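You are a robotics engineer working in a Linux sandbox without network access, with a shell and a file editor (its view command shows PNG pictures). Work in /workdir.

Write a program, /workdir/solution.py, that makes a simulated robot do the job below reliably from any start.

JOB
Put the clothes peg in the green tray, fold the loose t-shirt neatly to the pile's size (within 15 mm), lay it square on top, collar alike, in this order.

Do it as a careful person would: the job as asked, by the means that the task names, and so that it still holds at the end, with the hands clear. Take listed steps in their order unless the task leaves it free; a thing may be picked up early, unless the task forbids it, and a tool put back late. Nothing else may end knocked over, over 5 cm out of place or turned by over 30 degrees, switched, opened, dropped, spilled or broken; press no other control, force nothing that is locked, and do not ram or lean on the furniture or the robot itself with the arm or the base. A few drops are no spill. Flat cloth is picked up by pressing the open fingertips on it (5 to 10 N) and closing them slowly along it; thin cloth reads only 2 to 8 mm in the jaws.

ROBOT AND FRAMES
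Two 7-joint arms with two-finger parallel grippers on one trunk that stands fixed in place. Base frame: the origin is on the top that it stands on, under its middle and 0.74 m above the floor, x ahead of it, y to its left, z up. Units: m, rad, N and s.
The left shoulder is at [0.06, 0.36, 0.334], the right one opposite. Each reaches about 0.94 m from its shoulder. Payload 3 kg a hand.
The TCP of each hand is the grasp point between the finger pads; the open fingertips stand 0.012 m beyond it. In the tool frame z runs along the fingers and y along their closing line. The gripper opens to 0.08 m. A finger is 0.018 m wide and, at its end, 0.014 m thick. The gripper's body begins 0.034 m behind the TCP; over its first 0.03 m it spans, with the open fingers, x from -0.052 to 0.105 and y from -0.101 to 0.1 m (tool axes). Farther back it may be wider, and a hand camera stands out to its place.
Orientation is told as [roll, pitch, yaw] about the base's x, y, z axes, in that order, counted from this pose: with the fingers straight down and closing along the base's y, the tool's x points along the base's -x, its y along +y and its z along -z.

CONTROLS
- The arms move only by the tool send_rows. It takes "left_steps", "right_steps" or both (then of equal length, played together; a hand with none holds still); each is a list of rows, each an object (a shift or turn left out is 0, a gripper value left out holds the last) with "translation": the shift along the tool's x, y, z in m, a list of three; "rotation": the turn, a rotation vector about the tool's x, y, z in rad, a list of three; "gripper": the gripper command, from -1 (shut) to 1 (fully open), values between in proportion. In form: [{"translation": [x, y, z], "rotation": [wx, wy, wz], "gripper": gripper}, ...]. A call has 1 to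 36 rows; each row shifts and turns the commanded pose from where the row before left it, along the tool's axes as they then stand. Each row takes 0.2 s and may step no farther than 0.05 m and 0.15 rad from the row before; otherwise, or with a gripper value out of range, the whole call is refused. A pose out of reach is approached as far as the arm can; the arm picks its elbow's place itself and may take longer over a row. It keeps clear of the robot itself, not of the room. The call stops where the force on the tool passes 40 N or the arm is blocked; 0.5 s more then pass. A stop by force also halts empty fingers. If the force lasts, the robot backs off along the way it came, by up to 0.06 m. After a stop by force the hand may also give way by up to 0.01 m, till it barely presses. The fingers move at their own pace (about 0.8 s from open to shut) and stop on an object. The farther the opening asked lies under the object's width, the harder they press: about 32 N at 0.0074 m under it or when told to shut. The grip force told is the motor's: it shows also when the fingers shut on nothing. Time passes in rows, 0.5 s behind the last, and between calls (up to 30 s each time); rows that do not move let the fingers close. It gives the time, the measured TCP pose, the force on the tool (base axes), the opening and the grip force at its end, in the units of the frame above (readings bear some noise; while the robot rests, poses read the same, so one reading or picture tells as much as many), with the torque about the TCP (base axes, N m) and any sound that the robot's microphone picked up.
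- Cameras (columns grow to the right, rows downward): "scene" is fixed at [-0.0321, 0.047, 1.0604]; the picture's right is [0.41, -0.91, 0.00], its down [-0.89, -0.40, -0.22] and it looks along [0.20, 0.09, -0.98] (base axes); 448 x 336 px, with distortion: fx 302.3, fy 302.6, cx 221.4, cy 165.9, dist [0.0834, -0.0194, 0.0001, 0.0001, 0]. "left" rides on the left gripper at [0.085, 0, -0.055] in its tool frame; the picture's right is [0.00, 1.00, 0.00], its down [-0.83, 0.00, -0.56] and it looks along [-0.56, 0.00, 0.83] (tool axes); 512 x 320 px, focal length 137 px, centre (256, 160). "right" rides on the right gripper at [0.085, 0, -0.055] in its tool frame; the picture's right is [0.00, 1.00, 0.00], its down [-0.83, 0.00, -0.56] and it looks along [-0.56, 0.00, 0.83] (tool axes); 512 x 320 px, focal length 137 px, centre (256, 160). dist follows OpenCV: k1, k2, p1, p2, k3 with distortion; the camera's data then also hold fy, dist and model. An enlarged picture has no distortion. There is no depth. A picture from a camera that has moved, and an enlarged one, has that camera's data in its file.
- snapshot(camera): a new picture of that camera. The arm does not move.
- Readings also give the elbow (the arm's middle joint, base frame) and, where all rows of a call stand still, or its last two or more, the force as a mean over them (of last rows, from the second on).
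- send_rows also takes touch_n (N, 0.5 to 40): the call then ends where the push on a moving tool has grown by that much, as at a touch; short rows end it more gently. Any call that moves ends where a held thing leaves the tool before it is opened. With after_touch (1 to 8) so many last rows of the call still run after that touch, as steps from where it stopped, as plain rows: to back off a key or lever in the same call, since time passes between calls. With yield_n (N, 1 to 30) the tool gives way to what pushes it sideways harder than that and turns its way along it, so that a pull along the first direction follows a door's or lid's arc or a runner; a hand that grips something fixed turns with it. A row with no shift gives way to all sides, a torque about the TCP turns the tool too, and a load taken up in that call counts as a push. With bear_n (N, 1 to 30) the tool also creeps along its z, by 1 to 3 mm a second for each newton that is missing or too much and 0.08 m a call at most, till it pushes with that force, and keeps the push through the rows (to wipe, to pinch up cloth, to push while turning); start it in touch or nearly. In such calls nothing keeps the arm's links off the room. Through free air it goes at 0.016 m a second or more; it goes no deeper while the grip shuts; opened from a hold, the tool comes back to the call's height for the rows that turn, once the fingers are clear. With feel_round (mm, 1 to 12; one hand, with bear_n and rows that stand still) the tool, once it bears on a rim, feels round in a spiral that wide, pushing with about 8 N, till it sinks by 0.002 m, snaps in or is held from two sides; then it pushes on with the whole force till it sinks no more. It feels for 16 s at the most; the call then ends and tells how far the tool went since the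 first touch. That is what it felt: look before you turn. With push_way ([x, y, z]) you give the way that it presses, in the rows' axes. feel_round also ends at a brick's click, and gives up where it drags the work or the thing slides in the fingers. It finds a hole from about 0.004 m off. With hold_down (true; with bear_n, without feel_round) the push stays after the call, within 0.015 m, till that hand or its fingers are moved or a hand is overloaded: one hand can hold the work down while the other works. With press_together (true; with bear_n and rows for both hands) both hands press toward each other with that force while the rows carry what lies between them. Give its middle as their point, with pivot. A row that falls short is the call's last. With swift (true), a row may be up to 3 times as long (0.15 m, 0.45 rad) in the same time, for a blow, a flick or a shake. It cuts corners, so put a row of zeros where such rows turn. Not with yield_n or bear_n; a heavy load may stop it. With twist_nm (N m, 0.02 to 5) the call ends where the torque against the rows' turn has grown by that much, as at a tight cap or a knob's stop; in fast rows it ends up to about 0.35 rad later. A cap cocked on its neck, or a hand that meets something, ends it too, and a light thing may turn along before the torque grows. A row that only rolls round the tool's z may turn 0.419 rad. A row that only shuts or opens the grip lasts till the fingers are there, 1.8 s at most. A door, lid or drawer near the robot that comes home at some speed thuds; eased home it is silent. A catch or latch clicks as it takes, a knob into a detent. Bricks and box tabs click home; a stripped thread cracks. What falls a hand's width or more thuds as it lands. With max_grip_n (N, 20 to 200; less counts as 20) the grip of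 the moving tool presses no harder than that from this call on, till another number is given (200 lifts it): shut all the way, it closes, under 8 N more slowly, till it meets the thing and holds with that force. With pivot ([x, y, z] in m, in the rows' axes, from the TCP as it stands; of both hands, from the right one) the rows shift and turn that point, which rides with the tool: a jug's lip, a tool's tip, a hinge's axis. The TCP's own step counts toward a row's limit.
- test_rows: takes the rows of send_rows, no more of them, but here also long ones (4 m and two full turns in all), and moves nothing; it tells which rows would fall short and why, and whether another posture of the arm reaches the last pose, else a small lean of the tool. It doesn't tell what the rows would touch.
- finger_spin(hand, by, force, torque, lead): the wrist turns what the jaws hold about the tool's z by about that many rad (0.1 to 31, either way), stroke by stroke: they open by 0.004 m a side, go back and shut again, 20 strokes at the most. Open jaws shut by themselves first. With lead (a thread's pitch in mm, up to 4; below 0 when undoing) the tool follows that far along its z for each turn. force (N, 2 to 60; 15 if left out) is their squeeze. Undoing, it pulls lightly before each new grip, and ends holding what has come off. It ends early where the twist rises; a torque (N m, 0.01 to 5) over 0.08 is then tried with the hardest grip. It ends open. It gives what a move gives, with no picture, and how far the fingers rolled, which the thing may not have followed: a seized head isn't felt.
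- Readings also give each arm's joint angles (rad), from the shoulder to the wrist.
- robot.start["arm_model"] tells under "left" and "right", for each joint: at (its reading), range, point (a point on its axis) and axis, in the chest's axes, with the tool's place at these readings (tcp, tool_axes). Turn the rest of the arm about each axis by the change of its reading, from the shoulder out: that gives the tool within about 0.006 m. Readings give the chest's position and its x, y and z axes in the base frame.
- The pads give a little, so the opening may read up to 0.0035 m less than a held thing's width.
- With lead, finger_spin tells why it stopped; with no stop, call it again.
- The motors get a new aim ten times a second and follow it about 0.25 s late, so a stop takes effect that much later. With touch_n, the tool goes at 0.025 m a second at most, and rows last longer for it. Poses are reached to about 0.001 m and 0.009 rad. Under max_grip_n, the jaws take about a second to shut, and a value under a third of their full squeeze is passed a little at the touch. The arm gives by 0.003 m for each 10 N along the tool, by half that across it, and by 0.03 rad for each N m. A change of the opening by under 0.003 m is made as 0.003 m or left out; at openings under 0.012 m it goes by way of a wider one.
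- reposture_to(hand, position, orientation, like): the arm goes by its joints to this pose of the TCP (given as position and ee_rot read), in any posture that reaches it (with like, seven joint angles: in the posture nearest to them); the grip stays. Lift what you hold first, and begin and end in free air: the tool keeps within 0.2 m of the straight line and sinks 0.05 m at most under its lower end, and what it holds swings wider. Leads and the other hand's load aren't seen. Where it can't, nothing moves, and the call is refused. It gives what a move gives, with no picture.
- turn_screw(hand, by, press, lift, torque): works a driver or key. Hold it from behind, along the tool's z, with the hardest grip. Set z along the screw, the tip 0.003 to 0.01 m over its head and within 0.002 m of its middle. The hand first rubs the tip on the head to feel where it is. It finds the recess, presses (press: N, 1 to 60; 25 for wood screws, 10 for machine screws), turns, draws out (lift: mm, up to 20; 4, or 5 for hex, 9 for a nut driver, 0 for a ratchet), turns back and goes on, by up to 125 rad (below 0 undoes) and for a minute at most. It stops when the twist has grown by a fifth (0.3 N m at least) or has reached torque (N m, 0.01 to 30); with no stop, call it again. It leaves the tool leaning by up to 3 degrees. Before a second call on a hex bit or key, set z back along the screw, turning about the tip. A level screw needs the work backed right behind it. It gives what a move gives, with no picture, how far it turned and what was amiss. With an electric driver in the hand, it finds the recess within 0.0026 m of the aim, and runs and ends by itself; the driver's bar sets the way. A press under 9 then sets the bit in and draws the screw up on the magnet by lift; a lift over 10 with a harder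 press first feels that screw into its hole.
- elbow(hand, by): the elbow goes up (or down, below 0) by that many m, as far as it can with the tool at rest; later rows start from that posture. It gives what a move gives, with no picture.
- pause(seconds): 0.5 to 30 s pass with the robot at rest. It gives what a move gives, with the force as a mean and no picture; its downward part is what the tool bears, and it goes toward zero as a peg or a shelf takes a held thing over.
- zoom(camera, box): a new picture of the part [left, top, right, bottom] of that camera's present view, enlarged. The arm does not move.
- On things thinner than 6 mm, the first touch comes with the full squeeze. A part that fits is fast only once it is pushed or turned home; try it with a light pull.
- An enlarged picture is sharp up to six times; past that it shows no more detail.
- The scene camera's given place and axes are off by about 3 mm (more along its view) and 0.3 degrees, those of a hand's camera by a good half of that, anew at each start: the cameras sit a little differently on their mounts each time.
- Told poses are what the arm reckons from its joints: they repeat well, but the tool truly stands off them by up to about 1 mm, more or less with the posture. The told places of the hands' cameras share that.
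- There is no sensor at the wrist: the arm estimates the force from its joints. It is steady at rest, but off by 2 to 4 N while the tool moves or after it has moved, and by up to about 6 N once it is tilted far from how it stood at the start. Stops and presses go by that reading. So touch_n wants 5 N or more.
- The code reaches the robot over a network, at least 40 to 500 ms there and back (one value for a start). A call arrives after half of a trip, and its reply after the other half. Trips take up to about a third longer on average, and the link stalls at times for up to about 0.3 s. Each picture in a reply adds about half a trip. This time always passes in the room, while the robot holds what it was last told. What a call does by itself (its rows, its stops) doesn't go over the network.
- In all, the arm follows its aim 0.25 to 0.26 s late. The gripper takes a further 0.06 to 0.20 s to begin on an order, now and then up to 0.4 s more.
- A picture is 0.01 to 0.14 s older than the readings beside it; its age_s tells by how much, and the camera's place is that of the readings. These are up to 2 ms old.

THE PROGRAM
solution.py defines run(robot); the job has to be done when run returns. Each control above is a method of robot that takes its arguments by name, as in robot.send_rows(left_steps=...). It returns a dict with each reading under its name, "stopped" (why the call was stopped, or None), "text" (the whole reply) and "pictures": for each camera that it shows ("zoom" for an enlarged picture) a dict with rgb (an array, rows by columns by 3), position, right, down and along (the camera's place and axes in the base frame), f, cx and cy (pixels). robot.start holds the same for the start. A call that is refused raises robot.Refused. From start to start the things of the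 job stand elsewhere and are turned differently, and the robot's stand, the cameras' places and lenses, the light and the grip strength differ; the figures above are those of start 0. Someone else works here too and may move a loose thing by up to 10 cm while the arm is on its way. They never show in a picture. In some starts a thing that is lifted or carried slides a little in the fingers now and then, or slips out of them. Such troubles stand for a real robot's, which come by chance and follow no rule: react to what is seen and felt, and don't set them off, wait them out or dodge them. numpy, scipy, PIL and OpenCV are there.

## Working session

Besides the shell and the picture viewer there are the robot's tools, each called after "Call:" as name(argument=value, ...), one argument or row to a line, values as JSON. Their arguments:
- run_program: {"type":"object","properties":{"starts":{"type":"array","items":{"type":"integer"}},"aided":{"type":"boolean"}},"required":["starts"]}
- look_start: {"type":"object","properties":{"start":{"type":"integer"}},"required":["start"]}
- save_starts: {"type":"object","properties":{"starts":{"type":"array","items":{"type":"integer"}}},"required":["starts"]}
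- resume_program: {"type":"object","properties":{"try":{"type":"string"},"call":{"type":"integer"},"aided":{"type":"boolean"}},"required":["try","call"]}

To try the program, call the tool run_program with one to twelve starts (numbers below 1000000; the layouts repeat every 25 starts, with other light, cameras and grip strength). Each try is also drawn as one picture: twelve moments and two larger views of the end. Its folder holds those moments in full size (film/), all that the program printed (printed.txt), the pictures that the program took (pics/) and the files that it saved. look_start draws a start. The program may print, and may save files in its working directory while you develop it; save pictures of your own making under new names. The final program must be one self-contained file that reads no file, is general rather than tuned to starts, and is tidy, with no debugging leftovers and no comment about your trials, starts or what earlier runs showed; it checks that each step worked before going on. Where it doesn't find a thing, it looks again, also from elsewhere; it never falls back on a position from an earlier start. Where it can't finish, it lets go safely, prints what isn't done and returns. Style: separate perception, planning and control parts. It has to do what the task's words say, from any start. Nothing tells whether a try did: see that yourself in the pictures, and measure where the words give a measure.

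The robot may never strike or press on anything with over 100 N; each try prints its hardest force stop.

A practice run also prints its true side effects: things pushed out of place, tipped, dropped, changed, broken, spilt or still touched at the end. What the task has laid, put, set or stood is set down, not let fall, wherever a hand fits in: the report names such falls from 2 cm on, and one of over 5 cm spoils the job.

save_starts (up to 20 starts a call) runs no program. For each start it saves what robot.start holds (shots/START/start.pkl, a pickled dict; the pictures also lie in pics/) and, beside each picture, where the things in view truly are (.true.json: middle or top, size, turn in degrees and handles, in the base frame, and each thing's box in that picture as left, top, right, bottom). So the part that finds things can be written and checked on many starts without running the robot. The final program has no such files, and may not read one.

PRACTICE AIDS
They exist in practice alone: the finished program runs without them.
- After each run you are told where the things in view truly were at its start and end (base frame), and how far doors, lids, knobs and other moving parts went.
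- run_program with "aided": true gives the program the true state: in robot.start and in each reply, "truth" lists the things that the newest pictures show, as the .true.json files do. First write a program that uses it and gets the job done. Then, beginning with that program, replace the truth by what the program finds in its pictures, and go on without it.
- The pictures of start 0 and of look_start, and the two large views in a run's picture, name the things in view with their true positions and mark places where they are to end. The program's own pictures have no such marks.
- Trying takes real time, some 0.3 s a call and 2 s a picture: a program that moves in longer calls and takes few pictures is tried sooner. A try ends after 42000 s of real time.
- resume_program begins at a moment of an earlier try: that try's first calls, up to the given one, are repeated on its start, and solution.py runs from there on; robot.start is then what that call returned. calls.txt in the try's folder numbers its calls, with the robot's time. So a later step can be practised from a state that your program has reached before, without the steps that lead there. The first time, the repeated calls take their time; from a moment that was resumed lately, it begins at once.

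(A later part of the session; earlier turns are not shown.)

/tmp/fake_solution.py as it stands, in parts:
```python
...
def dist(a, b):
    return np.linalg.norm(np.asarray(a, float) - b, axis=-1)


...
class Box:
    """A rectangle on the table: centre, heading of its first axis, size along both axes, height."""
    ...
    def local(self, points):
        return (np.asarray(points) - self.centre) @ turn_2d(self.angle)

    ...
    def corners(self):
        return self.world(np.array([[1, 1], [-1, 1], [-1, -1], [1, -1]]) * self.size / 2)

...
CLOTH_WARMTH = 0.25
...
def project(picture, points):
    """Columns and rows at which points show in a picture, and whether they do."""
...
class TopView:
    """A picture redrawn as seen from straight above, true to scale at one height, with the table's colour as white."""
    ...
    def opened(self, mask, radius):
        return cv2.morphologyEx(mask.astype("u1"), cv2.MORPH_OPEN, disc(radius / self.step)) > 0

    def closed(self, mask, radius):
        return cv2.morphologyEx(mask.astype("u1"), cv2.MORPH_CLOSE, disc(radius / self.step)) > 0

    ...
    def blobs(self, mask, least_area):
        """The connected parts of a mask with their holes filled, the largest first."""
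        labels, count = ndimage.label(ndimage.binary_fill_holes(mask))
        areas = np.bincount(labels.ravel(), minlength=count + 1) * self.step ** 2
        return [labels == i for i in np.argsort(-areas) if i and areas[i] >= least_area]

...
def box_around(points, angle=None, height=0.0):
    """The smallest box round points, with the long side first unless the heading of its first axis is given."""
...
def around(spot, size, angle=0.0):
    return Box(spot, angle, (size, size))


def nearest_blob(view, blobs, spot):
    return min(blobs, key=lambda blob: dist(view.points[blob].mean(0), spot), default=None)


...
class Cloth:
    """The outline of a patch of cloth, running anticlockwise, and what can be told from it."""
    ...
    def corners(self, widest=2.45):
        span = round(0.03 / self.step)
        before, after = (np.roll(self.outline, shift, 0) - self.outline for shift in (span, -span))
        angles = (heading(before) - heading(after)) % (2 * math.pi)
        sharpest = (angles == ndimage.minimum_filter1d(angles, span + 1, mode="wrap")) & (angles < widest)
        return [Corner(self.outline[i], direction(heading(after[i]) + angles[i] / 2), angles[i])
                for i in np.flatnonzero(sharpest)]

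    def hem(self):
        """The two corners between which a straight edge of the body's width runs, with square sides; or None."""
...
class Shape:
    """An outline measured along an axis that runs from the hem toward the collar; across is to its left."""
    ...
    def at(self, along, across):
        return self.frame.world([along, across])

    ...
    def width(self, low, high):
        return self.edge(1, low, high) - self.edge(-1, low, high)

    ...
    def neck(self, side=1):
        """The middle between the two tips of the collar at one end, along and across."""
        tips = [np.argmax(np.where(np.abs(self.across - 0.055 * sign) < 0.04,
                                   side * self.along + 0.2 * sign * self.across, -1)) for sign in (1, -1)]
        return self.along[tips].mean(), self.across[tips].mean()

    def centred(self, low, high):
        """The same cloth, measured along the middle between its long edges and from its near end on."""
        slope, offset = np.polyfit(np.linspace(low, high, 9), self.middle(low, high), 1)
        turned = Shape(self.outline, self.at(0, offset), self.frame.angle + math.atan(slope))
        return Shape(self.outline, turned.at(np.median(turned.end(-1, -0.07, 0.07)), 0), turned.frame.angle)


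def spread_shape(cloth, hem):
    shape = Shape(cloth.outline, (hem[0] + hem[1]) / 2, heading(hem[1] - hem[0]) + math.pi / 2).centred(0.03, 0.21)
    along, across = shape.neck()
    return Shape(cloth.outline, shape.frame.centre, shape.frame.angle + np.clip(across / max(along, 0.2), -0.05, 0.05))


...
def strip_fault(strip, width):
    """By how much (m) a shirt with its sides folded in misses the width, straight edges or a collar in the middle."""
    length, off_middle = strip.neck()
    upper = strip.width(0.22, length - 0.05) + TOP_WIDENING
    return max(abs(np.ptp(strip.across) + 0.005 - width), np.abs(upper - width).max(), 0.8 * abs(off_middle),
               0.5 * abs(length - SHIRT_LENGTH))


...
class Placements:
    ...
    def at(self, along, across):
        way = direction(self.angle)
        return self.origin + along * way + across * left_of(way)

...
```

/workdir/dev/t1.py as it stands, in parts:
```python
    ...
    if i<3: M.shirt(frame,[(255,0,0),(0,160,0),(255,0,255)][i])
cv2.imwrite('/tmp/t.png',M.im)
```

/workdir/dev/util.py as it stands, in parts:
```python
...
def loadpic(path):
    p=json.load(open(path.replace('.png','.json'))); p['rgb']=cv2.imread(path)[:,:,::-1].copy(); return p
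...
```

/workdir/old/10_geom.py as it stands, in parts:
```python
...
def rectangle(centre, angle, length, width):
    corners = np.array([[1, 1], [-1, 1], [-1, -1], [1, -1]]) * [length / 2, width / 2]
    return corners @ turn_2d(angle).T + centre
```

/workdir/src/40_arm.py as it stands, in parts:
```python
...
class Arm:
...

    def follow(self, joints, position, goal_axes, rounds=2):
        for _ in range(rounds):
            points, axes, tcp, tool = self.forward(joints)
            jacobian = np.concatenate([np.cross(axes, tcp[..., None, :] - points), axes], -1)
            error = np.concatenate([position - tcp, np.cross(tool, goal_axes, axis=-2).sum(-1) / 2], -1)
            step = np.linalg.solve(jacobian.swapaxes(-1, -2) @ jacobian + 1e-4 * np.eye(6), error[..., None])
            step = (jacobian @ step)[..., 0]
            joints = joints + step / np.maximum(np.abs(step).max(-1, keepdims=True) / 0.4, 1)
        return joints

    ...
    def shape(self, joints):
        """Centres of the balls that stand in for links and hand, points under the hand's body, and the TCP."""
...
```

Call:
run_program(
  starts=[500,501,502,503,504,505,506,507,508,509,510,511],
  aided=false,
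)

```text
start 500: the program ran to its end; ended at 2012 s after 864 calls; force stops 1, the hardest at 48 N; side effects: none; picture: runs/068_start500/film.png
truly, at the start (base frame, m): clothes peg middle [0.101, -0.012, 0.007], turned -30.0 degrees; green tray top [0.377, 0.42, 0.004], turned 111.0 degrees; orange t-shirt middle [0.269, 0.153, 0.022], its own corners (two of the hem, then the upper outer ends) [[0.32, 0.132, 0.003], [0.262, 0.152, 0.002], [0.292, 0.219, 0.001], [0.214, 0.043, 0.002]], the middle of its top edge [0.212, 0.163, 0.002], 22% lying open; folded orange t-shirt middle [0.539, 0.228, 0.031], turned 42.0 degrees; green tray middle [0.377, 0.42, 0.014], turned 21.0 degrees; price sign middle [0.291, 0.657, 0.067], turned 45.0 degrees; folded orange t-shirt middle [0.54, 0.243, 0.01], turned 39.0 degrees
truly, at the end (base frame, m): clothes peg middle [0.38, 0.42, 0.011], turned 33.0 degrees; green tray top [0.377, 0.421, 0.004], turned 112.0 degrees; orange t-shirt middle [0.53, 0.228, 0.054], its own corners (two of the hem, then the upper outer ends) [[0.467, 0.27, 0.057], [0.499, 0.326, 0.051], [0.546, 0.258, 0.046], [0.484, 0.169, 0.05]], the middle of its top edge [0.445, 0.311, 0.043], 27% lying open; green tray middle [0.377, 0.421, 0.014], turned 22.0 degrees; folded orange t-shirt middle [0.519, 0.245, 0.031], turned 42.0 degrees; folded orange t-shirt middle [0.518, 0.256, 0.01], turned 39.0 degrees; price sign middle [0.291, 0.657, 0.067], turned 45.0 degrees
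Setback after 528 s: the sides were not folded in neatly.
Setback after 846 s: the sides were not folded in neatly.
Setback after 954 s: the fingers did not get down to the shirt.
Setback after 1223 s: the sides were not folded in neatly.

start 501: the program ran to its end; ended at 2578 s after 1250 calls; force stops 0; side effects: none; picture: runs/068_start501/film.png
truly, at the start (base frame, m): clothes peg middle [0.279, 0.037, 0.007], turned 170.0 degrees; green tray top [0.538, -0.342, 0.004], turned 49.0 degrees; orange t-shirt middle [0.324, -0.285, 0.022], its own corners (two of the hem, then the upper outer ends) [[0.347, -0.335, 0.003], [0.318, -0.281, 0.002], [0.385, -0.252, 0.001], [0.208, -0.329, 0.002]], the middle of its top edge [0.288, -0.239, 0.002], 22% lying open; folded orange t-shirt middle [0.447, -0.589, 0.031], turned -27.0 degrees; green tray middle [0.538, -0.342, 0.014], turned -41.0 degrees; folded orange t-shirt middle [0.457, -0.58, 0.01], turned -30.0 degrees; price sign middle [0.798, -0.291, 0.067], turned -45.0 degrees
truly, at the end (base frame, m): clothes peg middle [0.54, -0.343, 0.011], turned 138.0 degrees; green tray top [0.538, -0.342, 0.004], turned 49.0 degrees; orange t-shirt middle [0.442, -0.606, 0.055], its own corners (two of the hem, then the upper outer ends) [[0.448, -0.517, 0.052], [0.491, -0.536, 0.056], [0.516, -0.62, 0.053], [0.383, -0.609, 0.064]], the middle of its top edge [0.461, -0.492, 0.043], 27% lying open; green tray middle [0.538, -0.342, 0.014], turned -41.0 degrees; price sign middle [0.798, -0.291, 0.067], turned -45.0 degrees; folded orange t-shirt middle [0.447, -0.586, 0.031], turned -14.0 degrees; folded orange t-shirt middle [0.452, -0.589, 0.01], turned -18.0 degrees
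Setback after 361 s: the fingers got no hold of the shirt.
Setback after 392 s: the arms found no free way.
Setback after 1023 s: the t-shirt does not lie square on the pile.
Setback after 1437 s: the t-shirt was not folded across neatly.
Setback after 1975 s: the t-shirt does not lie square on the pile.

start 502: the program ran to its end; ended at 719 s after 307 calls; force stops 0; side effects: none; picture: runs/068_start502/film.png
truly, at the start (base frame, m): clothes peg middle [0.127, 0.128, 0.007], turned 110.0 degrees; green tray top [0.515, 0.532, 0.004], turned 102.0 degrees; orange t-shirt middle [0.304, 0.225, 0.022], its own corners (two of the hem, then the upper outer ends) [[0.357, 0.241, 0.003], [0.3, 0.219, 0.002], [0.28, 0.29, 0.001], [0.333, 0.105, 0.001]], the middle of its top edge [0.254, 0.196, 0.002], 22% lying open; green tray middle [0.515, 0.532, 0.014], turned 12.0 degrees; price sign middle [0.362, 0.727, 0.067], turned 45.0 degrees; folded orange t-shirt middle [0.592, 0.246, 0.031], turned 46.0 degrees; folded orange t-shirt middle [0.589, 0.258, 0.01], turned 44.0 degrees
truly, at the end (base frame, m): clothes peg middle [0.519, 0.531, 0.011], turned -167.0 degrees; green tray top [0.515, 0.532, 0.004], turned 102.0 degrees; orange t-shirt middle [0.592, 0.23, 0.054], its own corners (two of the hem, then the upper outer ends) [[0.518, 0.258, 0.054], [0.552, 0.299, 0.05], [0.617, 0.268, 0.05], [0.551, 0.169, 0.051]], the middle of its top edge [0.511, 0.319, 0.043], 28% lying open; green tray middle [0.515, 0.532, 0.014], turned 12.0 degrees; price sign middle [0.362, 0.727, 0.067], turned 45.0 degrees; folded orange t-shirt middle [0.586, 0.242, 0.031], turned 46.0 degrees; folded orange t-shirt middle [0.584, 0.251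, 0.01], turned 44.0 degrees

start 503: the program ran to its end; ended at 2473 s after 1044 calls; force stops 0; side effects: none; picture: runs/068_start503/film.png
truly, at the start (base frame, m): clothes peg middle [0.148, -0.014, 0.007], turned -112.0 degrees; green tray top [0.335, 0.396, 0.004], turned 141.0 degrees; orange t-shirt middle [0.225, 0.105, 0.022], its own corners (two of the hem, then the upper outer ends) [[0.276, 0.127, 0.003], [0.221, 0.099, 0.002], [0.193, 0.168, 0.001], [0.266, -0.011, 0.002]], the middle of its top edge [0.178, 0.071, 0.002], 22% lying open; price sign middle [0.291, 0.657, 0.067], turned 45.0 degrees; folded orange t-shirt middle [0.569, 0.266, 0.031], turned 36.0 degrees; folded orange t-shirt middle [0.573, 0.283, 0.01], turned 33.0 degrees; green tray middle [0.335, 0.396, 0.014], turned 51.0 degrees
truly, at the end (base frame, m): clothes peg middle [0.335, 0.398, 0.011], turned -130.0 degrees; green tray top [0.334, 0.397, 0.004], turned 141.0 degrees; orange t-shirt middle [0.577, 0.254, 0.055], its own corners (two of the hem, then the upper outer ends) [[0.517, 0.297, 0.05], [0.54, 0.349, 0.057], [0.653, 0.302, 0.055], [0.486, 0.229, 0.053]], the middle of its top edge [0.507, 0.347, 0.043], 28% lying open; green tray middle [0.334, 0.397, 0.014], turned 51.0 degrees; folded orange t-shirt middle [0.567, 0.264, 0.031], turned 39.0 degrees; price sign middle [0.291, 0.657, 0.067], turned 45.0 degrees; folded orange t-shirt middle [0.568, 0.276, 0.01], turned 35.0 degrees
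Setback after 469 s: the fingers did not get down to the shirt.
Setback after 532 s: the first side was not folded in straight.
Setback after 688 s: the sides were not folded in neatly.
Setback after 1102 s: there is no room for the arms to make a move.
Setback after 1114 s: there is no room for the arms to make a move.
Setback after 1122 s: there is no room for the arms to make a move.
Setback after 1131 s: a fold could not be made.
Setback after 1314 s: the sides were not folded in neatly.
Setback after 1634 s: the sides were not folded in neatly.

start 504: the program ran to its end; ended at 1644 s after 625 calls; force stops 0; side effects: none; picture: runs/068_start504/film.png
truly, at the start (base frame, m): clothes peg middle [0.284, -0.054, 0.007], turned -136.0 degrees; green tray top [0.638, -0.353, 0.004], turned 19.0 degrees; orange t-shirt middle [0.289, -0.348, 0.022], its own corners (two of the hem, then the upper outer ends) [[0.312, -0.398, 0.003], [0.283, -0.344, 0.002], [0.351, -0.315, 0.001], [0.174, -0.391, 0.002]], the middle of its top edge [0.254, -0.302, 0.002], 22% lying open; folded orange t-shirt middle [0.495, -0.619, 0.031], turned -49.0 degrees; folded orange t-shirt middle [0.51, -0.621, 0.01], turned -51.0 degrees; green tray middle [0.638, -0.353, 0.014], turned -71.0 degrees
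truly, at the end (base frame, m): clothes peg middle [0.648, -0.355, 0.011], turned 80.0 degrees; green tray top [0.638, -0.353, 0.004], turned 19.0 degrees; orange t-shirt middle [0.507, -0.632, 0.055], its own corners (two of the hem, then the upper outer ends) [[0.519, -0.561, 0.051], [0.551, -0.584, 0.056], [0.616, -0.648, 0.044], [0.44, -0.585, 0.059]], the middle of its top edge [0.57, -0.524, 0.04], 29% lying open; green tray middle [0.638, -0.353, 0.014], turned -71.0 degrees; price sign middle [0.833, -0.326, 0.067], turned -45.0 degrees; folded orange t-shirt middle [0.51, -0.627, 0.031], turned -34.0 degrees; folded orange t-shirt middle [0.516, -0.618, 0.01], turned -37.0 degrees
Setback after 75 s: what was carried did not get to its place.
Setback after 1027 s: the t-shirt could not be laid flat.

start 505: the program ran to its end; ended at 2829 s after 1338 calls; force stops 0; side effects: none; picture: runs/068_start505/film.png
truly, at the start (base frame, m): clothes peg middle [0.226, -0.018, 0.007], turned -17.0 degrees; green tray top [0.161, 0.589, 0.004], turned -179.0 degrees; orange t-shirt middle [0.403, 0.226, 0.022], its own corners (two of the hem, then the upper outer ends) [[0.438, 0.27, 0.003], [0.402, 0.219, 0.002], [0.346, 0.267, 0.001], [0.494, 0.143, 0.002]], the middle of its top edge [0.378, 0.174, 0.002], 22% lying open; folded orange t-shirt middle [0.473, 0.506, 0.031], turned 91.0 degrees; folded orange t-shirt middle [0.462, 0.514, 0.01], turned 88.0 degrees; green tray middle [0.161, 0.589, 0.014], turned 91.0 degrees
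truly, at the end (base frame, m): clothes peg middle [0.156, 0.577, 0.011], turned 82.0 degrees; green tray top [0.162, 0.59, 0.004], turned -179.0 degrees; orange t-shirt middle [0.465, 0.502, 0.055], its own corners (two of the hem, then the upper outer ends) [[0.39, 0.495, 0.053], [0.422, 0.524, 0.047], [0.441, 0.566, 0.055], [0.454, 0.454, 0.051]], the middle of its top edge [0.346, 0.49, 0.043], 29% lying open; green tray middle [0.162, 0.59, 0.014], turned 91.0 degrees; price sign middle [-0.008, 0.62, 0.067], turned 90.0 degrees; folded orange t-shirt middle [0.452, 0.503, 0.031], turned 89.0 degrees; folded orange t-shirt middle [0.437, 0.506, 0.01], turned 88.0 degrees
Setback after 389 s: the sides were not folded in neatly.
Setback after 475 s: there is no room for the arms to make a move.
Setback after 1199 s: the t-shirt does not lie square on the pile.
Setback after 1839 s: the t-shirt does not lie square on the pile.
Setback after 1886 s: the fingers got no hold of the shirt.
Setback after 1940 s: the fingers got no hold of the shirt.
Setback after 1999 s: the fingers got no hold of the shirt.
Setback after 2003 s: the t-shirt could not be taken off the pile again.
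Setback after 2062 s: the fingers got no hold of the shirt.

start 506: the program ran to its end; ended at 563 s after 270 calls; force stops 1, the hardest at 40 N; side effects: none; picture: runs/068_start506/film.png
truly, at the start (base frame, m): clothes peg middle [0.134, -0.011, 0.007], turned -15.0 degrees; green tray top [0.353, 0.462, 0.004], turned 121.0 degrees; orange t-shirt middle [0.265, 0.078, 0.022], its own corners (two of the hem, then the upper outer ends) [[0.32, 0.083, 0.003], [0.259, 0.074, 0.002], [0.255, 0.147, 0.001], [0.268, -0.045, 0.002]], the middle of its top edge [0.21, 0.06, 0.002], 22% lying open; price sign middle [0.291, 0.657, 0.067], turned 45.0 degrees; green tray middle [0.353, 0.462, 0.014], turned 31.0 degrees; folded orange t-shirt middle [0.467, 0.229, 0.031], turned 48.0 degrees; folded orange t-shirt middle [0.462, 0.242, 0.01], turned 46.0 degrees
truly, at the end (base frame, m): clothes peg middle [0.354, 0.463, 0.011], turned 5.0 degrees; green tray top [0.353, 0.462, 0.004], turned 121.0 degrees; orange t-shirt middle [0.464, 0.202, 0.055], its own corners (two of the hem, then the upper outer ends) [[0.388, 0.223, 0.056], [0.415, 0.26, 0.051], [0.474, 0.247, 0.053], [0.423, 0.132, 0.057]], the middle of its top edge [0.364, 0.263, 0.043], 28% lying open; green tray middle [0.353, 0.462, 0.014], turned 31.0 degrees; price sign middle [0.291, 0.657, 0.067], turned 45.0 degrees; folded orange t-shirt middle [0.45, 0.207, 0.031], turned 59.0 degrees; folded orange t-shirt middle [0.442, 0.213, 0.01], turned 56.0 degrees

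start 507: the program ran to its end; ended at 560 s after 283 calls; force stops 0; side effects: none; picture: runs/068_start507/film.png
truly, at the start (base frame, m): clothes peg middle [0.126, 0.016, 0.007], turned 80.0 degrees; green tray top [0.338, 0.506, 0.004], turned 132.0 degrees; orange t-shirt middle [0.339, 0.224, 0.022], its own corners (two of the hem, then the upper outer ends) [[0.395, 0.221, 0.003], [0.333, 0.221, 0.002], [0.34, 0.294, 0.001], [0.323, 0.102, 0.002]], the middle of its top edge [0.282, 0.215, 0.002], 22% lying open; green tray middle [0.338, 0.506, 0.014], turned 42.0 degrees; price sign middle [0.362, 0.727, 0.067], turned 45.0 degrees; folded orange t-shirt middle [0.67, 0.357, 0.031], turned 39.0 degrees; folded orange t-shirt middle [0.674, 0.374, 0.01], turned 37.0 degrees
truly, at the end (base frame, m): clothes peg middle [0.336, 0.511, 0.011], turned -119.0 degrees; green tray top [0.338, 0.507, 0.004], turned 132.0 degrees; orange t-shirt middle [0.675, 0.346, 0.055], its own corners (two of the hem, then the upper outer ends) [[0.599, 0.382, 0.058], [0.647, 0.406, 0.055], [0.731, 0.402, 0.053], [0.619, 0.322, 0.051]], the middle of its top edge [0.605, 0.439, 0.043], 28% lying open; green tray middle [0.338, 0.507, 0.014], turned 42.0 degrees; price sign middle [0.362, 0.727, 0.067], turned 45.0 degrees; folded orange t-shirt middle [0.665, 0.355, 0.031], turned 38.0 degrees; folded orange t-shirt middle [0.669, 0.369, 0.01], turned 36.0 degrees

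start 508: the program ran to its end; ended at 520 s after 242 calls; force stops 0; side effects: none; picture: runs/068_start508/film.png
truly, at the start (base frame, m): clothes peg middle [0.093, 0.199, 0.007], turned -95.0 degrees; green tray top [0.373, 0.457, 0.004], turned 166.0 degrees; orange t-shirt middle [0.373, 0.206, 0.022], its own corners (two of the hem, then the upper outer ends) [[0.427, 0.22, 0.003], [0.368, 0.201, 0.002], [0.352, 0.273, 0.001], [0.394, 0.085, 0.001]], the middle of its top edge [0.321, 0.18, 0.002], 22% lying open; green tray middle [0.373, 0.457, 0.014], turned 76.0 degrees; folded orange t-shirt middle [0.656, 0.36, 0.031], turned 60.0 degrees; folded orange t-shirt middle [0.646, 0.369, 0.01], turned 58.0 degrees; price sign middle [0.362, 0.727, 0.067], turned 45.0 degrees
truly, at the end (base frame, m): clothes peg middle [0.371, 0.463, 0.011], turned -104.0 degrees; green tray top [0.373, 0.457, 0.004], turned 166.0 degrees; orange t-shirt middle [0.661, 0.355, 0.054], its own corners (two of the hem, then the upper outer ends) [[0.574, 0.374, 0.052], [0.611, 0.429, 0.052], [0.702, 0.417, 0.05], [0.631, 0.297, 0.05]], the middle of its top edge [0.566, 0.424, 0.043], 28% lying open; green tray middle [0.373, 0.457, 0.014], turned 76.0 degrees; price sign middle [0.362, 0.727, 0.067], turned 45.0 degrees; folded orange t-shirt middle [0.642, 0.364, 0.031], turned 58.0 degrees; folded orange t-shirt middle [0.631, 0.367, 0.01], turned 57.0 degrees

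start 509: the program ran to its end; ended at 2280 s after 1006 calls; force stops 0; side effects: none; picture: runs/068_start509/film.png
truly, at the start (base frame, m): clothes peg middle [0.12, -0.003, 0.007], turned -87.0 degrees; green tray top [0.407, 0.563, 0.004], turned 157.0 degrees; orange t-shirt middle [0.361, 0.198, 0.022], its own corners (two of the hem, then the upper outer ends) [[0.414, 0.215, 0.003], [0.356, 0.192, 0.002], [0.335, 0.263, 0.001], [0.391, 0.078, 0.001]], the middle of its top edge [0.311, 0.168, 0.002], 22% lying open; green tray middle [0.407, 0.563, 0.014], turned 67.0 degrees; price sign middle [0.362, 0.727, 0.067], turned 45.0 degrees; folded orange t-shirt middle [0.6, 0.351, 0.031], turned 57.0 degrees; folded orange t-shirt middle [0.59, 0.36, 0.01], turned 54.0 degrees
truly, at the end (base frame, m): clothes peg middle [0.404, 0.562, 0.011], turned 86.0 degrees; green tray top [0.407, 0.563, 0.004], turned 157.0 degrees; orange t-shirt middle [0.607, 0.337, 0.054], its own corners (two of the hem, then the upper outer ends) [[0.546, 0.336, 0.049], [0.57, 0.388, 0.052], [0.603, 0.394, 0.051], [0.531, 0.342, 0.048]], the middle of its top edge [0.501, 0.408, 0.042], 31% lying open; green tray middle [0.407, 0.563, 0.014], turned 67.0 degrees; price sign middle [0.362, 0.727, 0.067], turned 45.0 degrees; folded orange t-shirt middle [0.591, 0.348, 0.01], turned 54.0 degrees
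Setback after 74 s: the fingers got no hold of the peg.
Setback after 452 s: the t-shirt was not folded across neatly.
Setback after 933 s: the sides were not folded in neatly.
Setback after 1352 s: the fingers did not get down to the shirt.
Setback after 1585 s: the t-shirt does not lie square on the pile.

start 510: the program ran to its end; ended at 2005 s after 814 calls; force stops 1, the hardest at 58 N; side effects: none; picture: runs/068_start510/film.png
truly, at the start (base frame, m): clothes peg middle [0.134, 0.109, 0.007], turned -106.0 degrees; green tray top [0.366, 0.447, 0.004], turned 153.0 degrees; orange t-shirt middle [0.401, 0.164, 0.022], its own corners (two of the hem, then the upper outer ends) [[0.454, 0.179, 0.003], [0.396, 0.159, 0.002], [0.378, 0.23, 0.001], [0.426, 0.043, 0.002]], the middle of its top edge [0.35, 0.136, 0.002], 22% lying open; green tray middle [0.366, 0.447, 0.014], turned 63.0 degrees; price sign middle [0.362, 0.727, 0.067], turned 45.0 degrees; folded orange t-shirt middle [0.655, 0.346, 0.031], turned 35.0 degrees; folded orange t-shirt middle [0.659, 0.362, 0.01], turned 32.0 degrees
truly, at the end (base frame, m): clothes peg middle [0.366, 0.447, 0.011], turned 64.0 degrees; green tray top [0.366, 0.447, 0.004], turned 153.0 degrees; orange t-shirt middle [0.662, 0.326, 0.054], its own corners (two of the hem, then the upper outer ends) [[0.594, 0.388, 0.051], [0.669, 0.423, 0.048], [0.726, 0.372, 0.054], [0.64, 0.385, 0.054]], the middle of its top edge [0.593, 0.417, 0.043], 28% lying open; green tray middle [0.366, 0.447, 0.014], turned 63.0 degrees; price sign middle [0.362, 0.727, 0.067], turned 45.0 degrees; folded orange t-shirt middle [0.651, 0.342, 0.031], turned 37.0 degrees; folded orange t-shirt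 middle [0.654, 0.354, 0.01], turned 34.0 degrees
Setback after 659 s: what was carried did not get to its place.
Setback after 681 s: a fold could not be made.
Setback after 1189 s: the sides were not folded in neatly.
Setback after 1701 s: there is no room for the arms to make a move.

start 511: the program ran to its end; ended at 1315 s after 614 calls; force stops 0; side effects: none; picture: runs/068_start511/film.png
truly, at the start (base frame, m): clothes peg middle [0.094, -0.028, 0.007], turned -164.0 degrees; green tray top [0.405, 0.494, 0.004], turned 115.0 degrees; orange t-shirt middle [0.356, 0.217, 0.022], its own corners (two of the hem, then the upper outer ends) [[0.411, 0.22, 0.003], [0.35, 0.213, 0.002], [0.348, 0.286, 0.001], [0.355, 0.094, 0.002]], the middle of its top edge [0.3, 0.201, 0.002], 22% lying open; green tray middle [0.405, 0.494, 0.014], turned 25.0 degrees; price sign middle [0.362, 0.727, 0.067], turned 45.0 degrees; folded orange t-shirt middle [0.581, 0.274, 0.031], turned 41.0 degrees; folded orange t-shirt middle [0.583, 0.289, 0.01], turned 39.0 degrees
truly, at the end (base frame, m): clothes peg middle [0.408, 0.492, 0.011], turned 28.0 degrees; green tray top [0.406, 0.494, 0.004], turned 115.0 degrees; orange t-shirt middle [0.585, 0.259, 0.055], its own corners (two of the hem, then the upper outer ends) [[0.538, 0.308, 0.051], [0.573, 0.346, 0.048], [0.642, 0.34, 0.056], [0.532, 0.25, 0.051]], the middle of its top edge [0.505, 0.35, 0.043], 28% lying open; green tray middle [0.406, 0.494, 0.014], turned 25.0 degrees; price sign middle [0.362, 0.727, 0.067], turned 45.0 degrees; folded orange t-shirt middle [0.577, 0.268, 0.031], turned 43.0 degrees; folded orange t-shirt middle [0.577, 0.278, 0.01], turned 41.0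 degrees
Setback after 342 s: the t-shirt was not folded across neatly.
Setback after 746 s: the sides were not folded in neatly.
```

```bash
cd /workdir; ls runs/068_start508 runs/068_start508/film; cd dev; export OMP_NUM_THREADS=1; cat > ends.py <<'E'
# start: top pile x,y,yaw, lower pile x,y,yaw, neck x,y
E={'068':{500:(.519,.245,42,.518,.256,39,.445,.311),501:(.447,-.586,-14,.452,-.589,-18,.461,-.492),502:(.586,.242,46,.584,.251,44,.511,.319),503:(.567,.264,39,.568,.276,35,.507,.347),
504:(.51,-.627,-34,.516,-.618,-37,.57,-.524),505:(.452,.503,89,.437,.506,88,.346,.49),506:(.45,.207,59,.442,.213,56,.364,.263),507:(.665,.355,38,.669,.369,36,.605,.439),
508:(.642,.364,58,.631,.367,57,.566,.424),509:(.597,.342,56,.591,.348,54,.501,.408),510:(.651,.342,37,.654,.354,34,.593,.417),511:(.577,.268,43,.577,.278,41,.505,.35)}}
E
cat > ev.py <<'E'
from lib import *
from ends import E
run=sys.argv[1]; T=[]; mm=lambda *v:' '.join('%4d'%round(1000*x) for x in v)
for s,e in E[run].items():
    pile=Box(e[:2],math.radians(e[2]+90),(.229,.189),.042)
    fs=sorted(glob.glob(f'/workdir/runs/{run}_start{s}/pics/*_zoom.png'),key=lambda f:int(os.path.basename(f).split('_')[0]))[-9:]
    f=[f for f in fs if dist(loadpic(f)['position'][:2],pile.centre)<0.16 and project(loadpic(f),np.c_[pile.corners(),[.05]*4])[2].all()][-1]; p=loadpic(f)
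    v=TopView(p,around(pile.centre,.32,pile.angle),.056,0.001); plain=v.warmth>CLOTH_WARMTH; b=nearest_blob(v,v.blobs(v.opened(plain,.003),.01),pile.centre); P=v.local[b]
    print(s,'size',mm(*np.ptp(P,axis=0)),'minrect',mm(*box_around(P).size),'over fold/collar/right/left',mm(-P[:,0].min()-.1145,P[:,0].max()-.1145,-P[:,1].min()-.0945,P[:,1].max()-.0945),'neck',mm(*pile.local(e[6:])),'cam',mm(*pile.local(p['position'][:2]),p['position'][2]))
    c,r,_=project(p,np.insert(v.points,2,.056,axis=-1)); im=cv2.remap(np.asarray(p['rgb']),c,r,cv2.INTER_LINEAR)[::-1,::-1,::-1].copy()
    cv2.rectangle(im,(160-95,160-115),(160+94,160+114),(255,0,0),1); cv2.putText(im,str(s),(3,16),0,0.6,(0,0,255),2); T.append(im)
while len(T)%4: T.append(T[0]*0)
cv2.imwrite('/tmp/t.png',np.vstack([np.hstack(T[i:i+4]) for i in range(0,len(T),4)]))
E
python ev.py 068
```

```text
runs/068_start508:
calls.txt
film
film.png
pics
printed.txt
solution.py

runs/068_start508/film:
00_0s.png
01_30s.png
02_49s.png
03_78s.png
04_103s.png
05_137s.png
06_165s.png
07_235s.png
08_295s.png
09_367s.png
10_431s.png
11_520s.png
500 size  232  187 minrect  232  185 over fold/collar/right/left    5   -2   -5    3 neck   99   11 cam   18   17  423
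501 size  228  178 minrect  228  178 over fold/collar/right/left    9  -10   -3   -8 neck   95    9 cam   -3   21  422
502 size  236  188 minrect  236  188 over fold/collar/right/left    2    5  -10    9 neck  107   -3 cam   24   10  423
503 size  230  185 minrect  230  185 over fold/collar/right/left    0    1   -5    1 neck  102   -6 cam   24   16  423
504 size  237  192 minrect  237  191 over fold/collar/right/left   -7   15    9   -6 neck  119    8 cam    8   19  422
505 size  234  184 minrect  235  180 over fold/collar/right/left    2    3   -4   -1 neck  106   15 cam   25   10  423
506 size  235  180 minrect  235  179 over fold/collar/right/left    1    5   -1   -8 neck  103   -4 cam   25   -1  423
507 size  237  198 minrect  237  198 over fold/collar/right/left    0    8    2    7 neck  103   -4 cam   19   16  423
508 size  229  189 minrect  227  189 over fold/collar/right/left    5   -5    2   -2 neck   96  -11 cam   16   12  424
509 size  247  199 minrect  243  197 over fold/collar/right/left    9    9    3    7 neck  116   -1 cam   24    7  423
510 size  229  201 minrect  229  201 over fold/collar/right/left    5   -5    1   11 neck   95    1 cam   19   16  423
511 size  229  196 minrect  228  196 over fold/collar/right/left   -1    1    5    2 neck  109   -3 cam   24   12  422
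```

View /tmp/t.png

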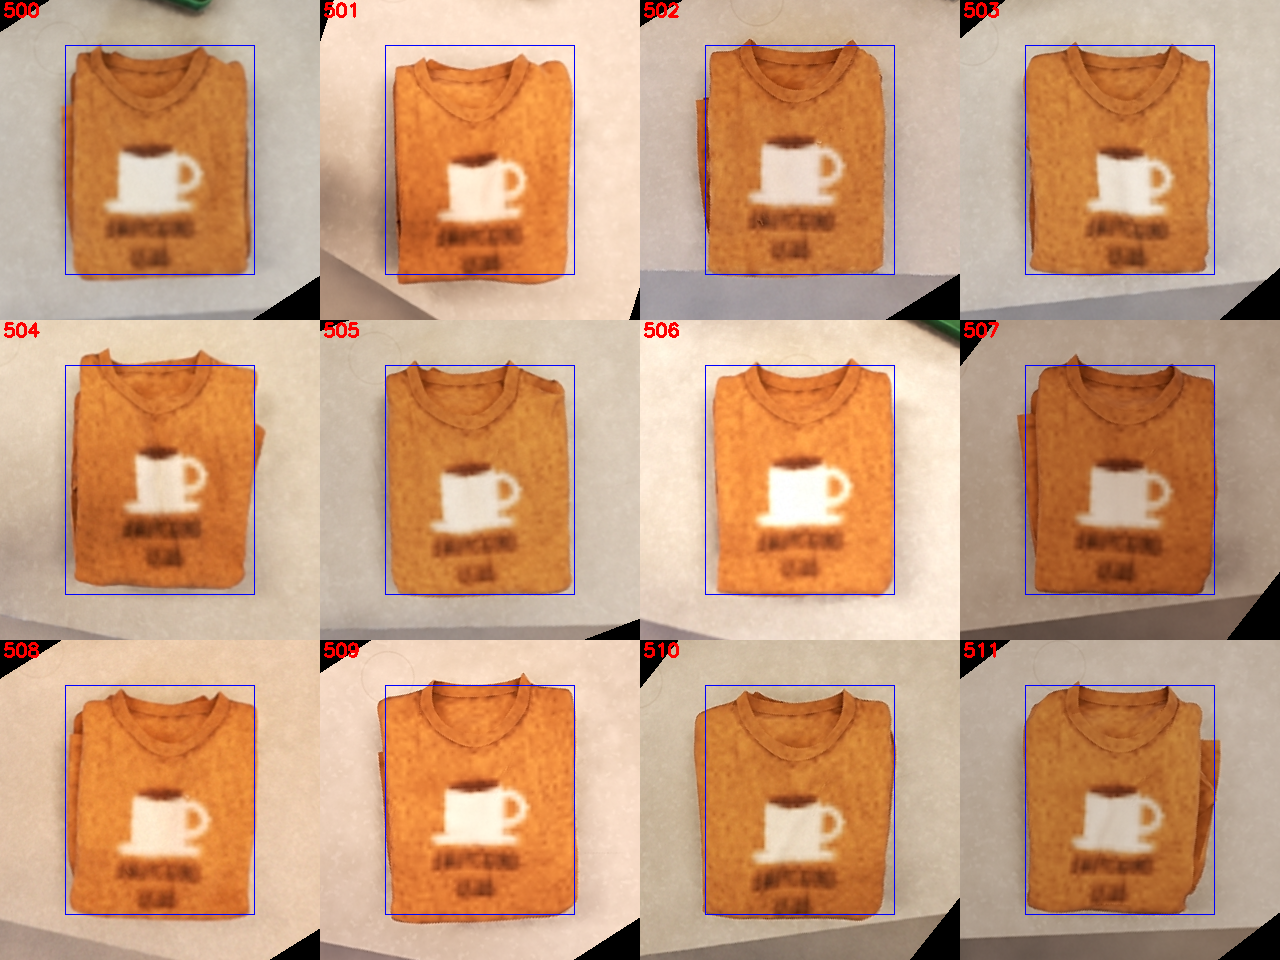

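```bash
cd /workdir/dev; export OMP_NUM_THREADS=1; cat > tidy.py <<'E'
from lib import *
import re
def zooms(d):
    ts=[(int(l.split()[0]),float(l.split()[1])) for l in open(d+'/calls.txt') if l.split()[-1]=='zoom']
    fs=sorted(glob.glob(d+'/pics/*_zoom.png'),key=lambda f:int(os.path.basename(f).split('_')[0])); assert len(fs)==len(ts),(len(fs),len(ts))
    return [(n,t,f) for (n,t),f in zip(ts,fs)]
def setbacks(d): return [(float(m[1]),m[2]) for m in re.finditer(r'after (\d+) s: (.*)\.',open(d+'/printed.txt').read())]
def aim(p,z=0):
    r,c=p['rgb'].shape[:2]; ray=np.array(p['along'])+(c/2-p['cx'])/p['f']*np.array(p['right'])+(r/2-p['cy'])/p['f']*np.array(p['down'])
    return np.array(p['position'][:2])
def blob_at(p,z,spot=None):
    spot=aim(p) if spot is None else spot; v=TopView(p,around(spot,.9),z); plain=v.warmth>CLOTH_WARMTH
    b=nearest_blob(v,v.blobs(v.opened(v.closed(plain,.004),.003),.015),spot); return b is not None and Cloth(v,b,plain)
def cutout(p,box,z,text='',step=0.002):
    v=TopView(p,box,z,step); c,r,_=project(p,np.insert(v.points,2,z,axis=-1)); im=cv2.remap(np.asarray(p['rgb']),c,r,cv2.INTER_LINEAR)[::-1,::-1,::-1].copy()
    cv2.putText(im,text,(2,12),0,0.42,(200,0,0),1); return im
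def sheet(T,n):
    T=list(T)
    while len(T)%n: T.append(T[0]*0)
    cv2.imwrite('/tmp/t.png',np.vstack([np.hstack(T[i:i+n]) for i in range(0,len(T),n)]))
E
cat > t1.py <<'E'
from tidy import *
T=[]; mm=lambda *v:' '.join('%d'%round(1000*x) for x in v)
for d in sorted(glob.glob('/workdir/runs/068_start*')):
    Z=zooms(d)
    for t,w in setbacks(d):
        if 'sides' in w:
            z=[x for x in Z if x[1]<=t+3]; p=loadpic(z[-1][2]); p1=loadpic(z[-2][2]); 
            for k in (4,5,6,7):
                p0=loadpic(z[-k][2]); c0=blob_at(p0,.004)
                if c0 and c0.hem(): break
            else: print(d[-3:],'?'); continue
            fl=spread_shape(c0,c0.hem()); c=blob_at(p,.008); st=Shape(c.outline,fl.frame.centre,fl.frame.angle).centred(.03,.36)
            print(d[-3:],t,'W',mm(np.ptp(st.across)),'w',mm(*st.width(.02,.38)[::2]),'neck',mm(*st.neck()),'flat neck',mm(*fl.neck()),'fault',mm(strip_fault(st,.188)))
            B=Box(fl.at(.215,0),fl.frame.angle,(.5,.5)); B2=Box(B.centre,B.angle,(.5,.3))
            T.append(np.hstack([cutout(p0,B,.004,d[-3:],.0025),cutout(p,B2,.008,'',.0025)]))
sheet(T,4)
E
python t1.py
```

```text
500 528.0 W 174 w 167 173 173 169 166 neck 430 20 flat neck 431 0 fault 16
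500 846.0 W 195 w 171 178 180 182 165 neck 432 7 flat neck 430 0 fault 19
500 1223.0 W 170 w 169 169 167 164 162 neck 437 -3 flat neck 433 0 fault 13
503 688.0 W 192 w 162 169 176 173 190 neck 427 1 flat neck 425 0 fault 18
503 1314.0 W 187 w 166 173 177 180 181 neck 427 -24 flat neck 424 0 fault 19
503 1634.0 W 164 w 156 163 162 160 157 neck 434 0 flat neck 436 0 fault 19
505 389.0 W 177 w 170 172 176 172 166 neck 427 -17 flat neck 432 0 fault 13
509 933.0 W 198 w 169 181 188 188 190 neck 435 0 flat neck 435 0 fault 20
510 1189.0 W 180 w 168 176 179 172 165 neck 429 18 flat neck 427 0 fault 14
511 746.0 W 184 w 168 183 183 176 173 neck 422 -16 flat neck 421 0 fault 13
```

View /tmp/t.png

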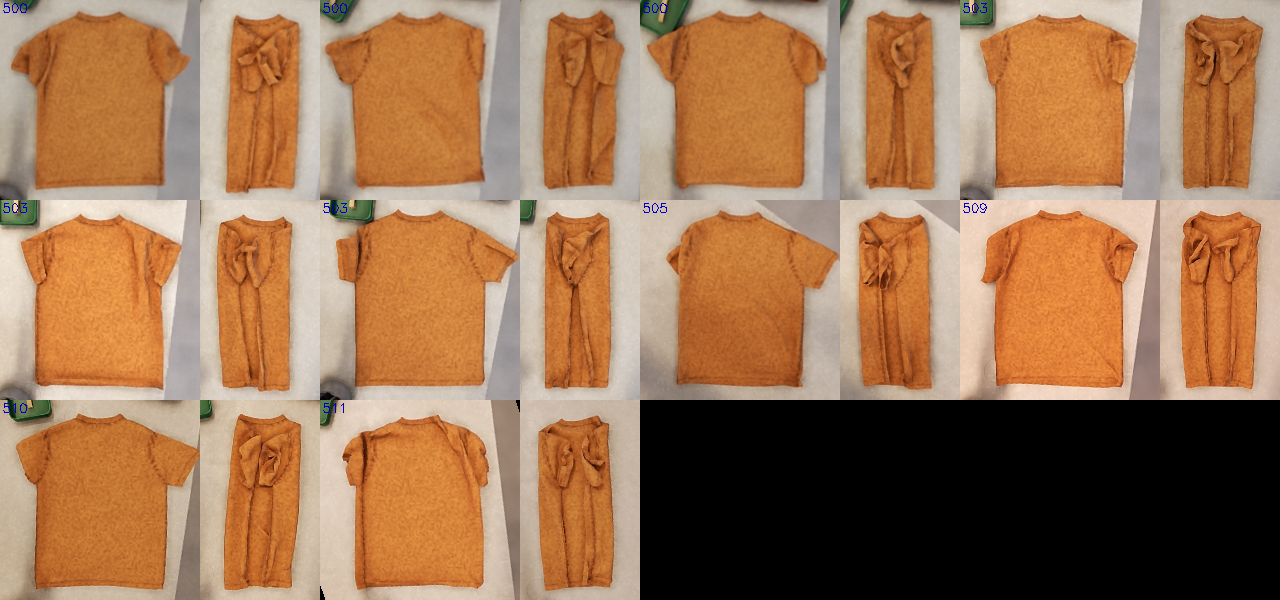

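```bash
cd /workdir/dev; cat ed2.py; diff <(sed -n '/^def sleeve_grip/,/^def cross_fold/p' ../old/src_063/50_plan.py) <(sed -n '/^def sleeve_grip/,/^def cross_fold/p' ../src/50_plan.py) && echo same063; for r in 060 061 062 063 064 067; do d=$(ls -d ../runs/${r}_* | head -1); echo $r $(ls -d ../runs/${r}_* | wc -l) $(grep -h "^SIDE_SPRING_BACK" $d/solution.py | cut -c1-70) $(sed -n '/^def sleeve_grip/,/^def cross_fold/p' $d/solution.py | md5sum); grep -h "moves = side_fold_moves\|self.fold_sides(" $d/solution.py; done
```

```text
import glob,re,sys,numpy as np
np.set_printoptions(precision=1,suppress=True,linewidth=200)
R=[];N=[]
arr=lambda s:np.array([float(x) for x in s.split()])
for a in sys.argv[1:]:
  for f in sorted(glob.glob(f'/workdir/runs/{a}_*/log.txt')):
    sh=[]
    for l in open(f):
        m=re.search(r'flat\? True.*neck \[(.*?)\] sides \[(.*?)\]',l)
        if m: sh=[]; fl=np.r_[arr(m[1]),arr(m[2])]*1000
        m=re.search(r'\] shape .*neck \[(.*?)\].*edges \[(.*?)\] \[(.*?)\]',l)
        if m: sh.append([arr(m[i]) for i in (1,2,3)])
        if 'strip_fault' in l and len(sh)==2:
            R.append(np.r_[sh[0][1],sh[1][1],-sh[1][2],sh[0][0][1],sh[1][0][1],fl]); N.append(f.split('start')[1][:3])
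R=np.array(R)
for n,r in zip(N,R): print(n,'flat',r[[30,33,36]].astype(int),'1st',r[[0,4,6,7,8]].astype(int),'then',r[[15,17]].astype(int),'2nd',r[[18,22,24,25,26]].astype(int),'neck',r[27:29].astype(int))
for k,n in enumerate(('first','first after','second')): print(n,R[:,9*k:9*k+9].mean(0),R[:,9*k:9*k+9].std(0))
W=R[:,9:18]+R[:,18:27]; print('W',W.mean(0),W.std(0),'neck',R[:,27:29].mean(0),R[:,27:29].std(0))
np.save('/tmp/R.npy',R)
15c15
<     return fold_moves(arcs, BOTH_LAYERS, -side * 0.02 * left_of(direction(shape.frame.angle)))
---
>     return fold_moves(arcs, -side * 0.02 * left_of(direction(shape.frame.angle)), thickness=BOTH_LAYERS)
060 12 d41d8cd98f00b204e9800998ecf8427e -
        moves = side_fold_moves(shape, -1, 0.7 * misses - lines)
        strip = self.fold_sides(flat, width - 0.005)
061 6 SIDE_SPRING_BACK = np.array([(0.008, -0.002), (0.007, 0.003)]) # of e 31f0a4d183cfd35e01a7a39844c21c61 -
        moves = side_fold_moves(self.room, shape, -1, np.where(misses > 0, 0.6, 0.4) * misses - second)
        strip = self.fold_sides(self.lay_flat(), width - 0.005)
062 12 SIDE_SPRING_BACK = np.array([(0.008, -0.002), (0.007, 0.003)]) # of e 31f0a4d183cfd35e01a7a39844c21c61 -
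        moves = side_fold_moves(self.room, shape, -1, np.where(misses > 0, 0.6, 0.4) * misses - second)
        strip = self.fold_sides(self.lay_flat(), width - 0.005)
063 12 SIDE_SPRING_BACK = np.array([(0.008, -0.002), (0.007, 0.003)]) # of e 31f0a4d183cfd35e01a7a39844c21c61 -
        moves = side_fold_moves(self.room, shape, -1, np.where(misses > 0, 0.6, 0.4) * misses - second)
        strip = self.fold_sides(self.lay_flat(), width - 0.005)
064 12 SIDE_SPRING_BACK = np.array([(0.008, -0.002), (0.007, 0.003)]) # of e 31f0a4d183cfd35e01a7a39844c21c61 -
        moves = side_fold_moves(self.room, shape, -1, np.where(misses > 0, 0.6, 0.4) * misses - second)
        strip = self.fold_sides(self.lay_flat(), width - 0.005)
067 12 SIDE_SPRING_BACK = np.array([(0.008, 0.0), (0.007, 0.0055)]) # of eac acef0aee6d7f88aaca73ec1e515db9d6 -
        moves = side_fold_moves(self.room, shape, -1, np.where(misses > 0, (0.6, 0.8), (0.4, 0.6)) * misses - second)
        strip = self.fold_sides(self.lay_flat(), width - 0.005)
```

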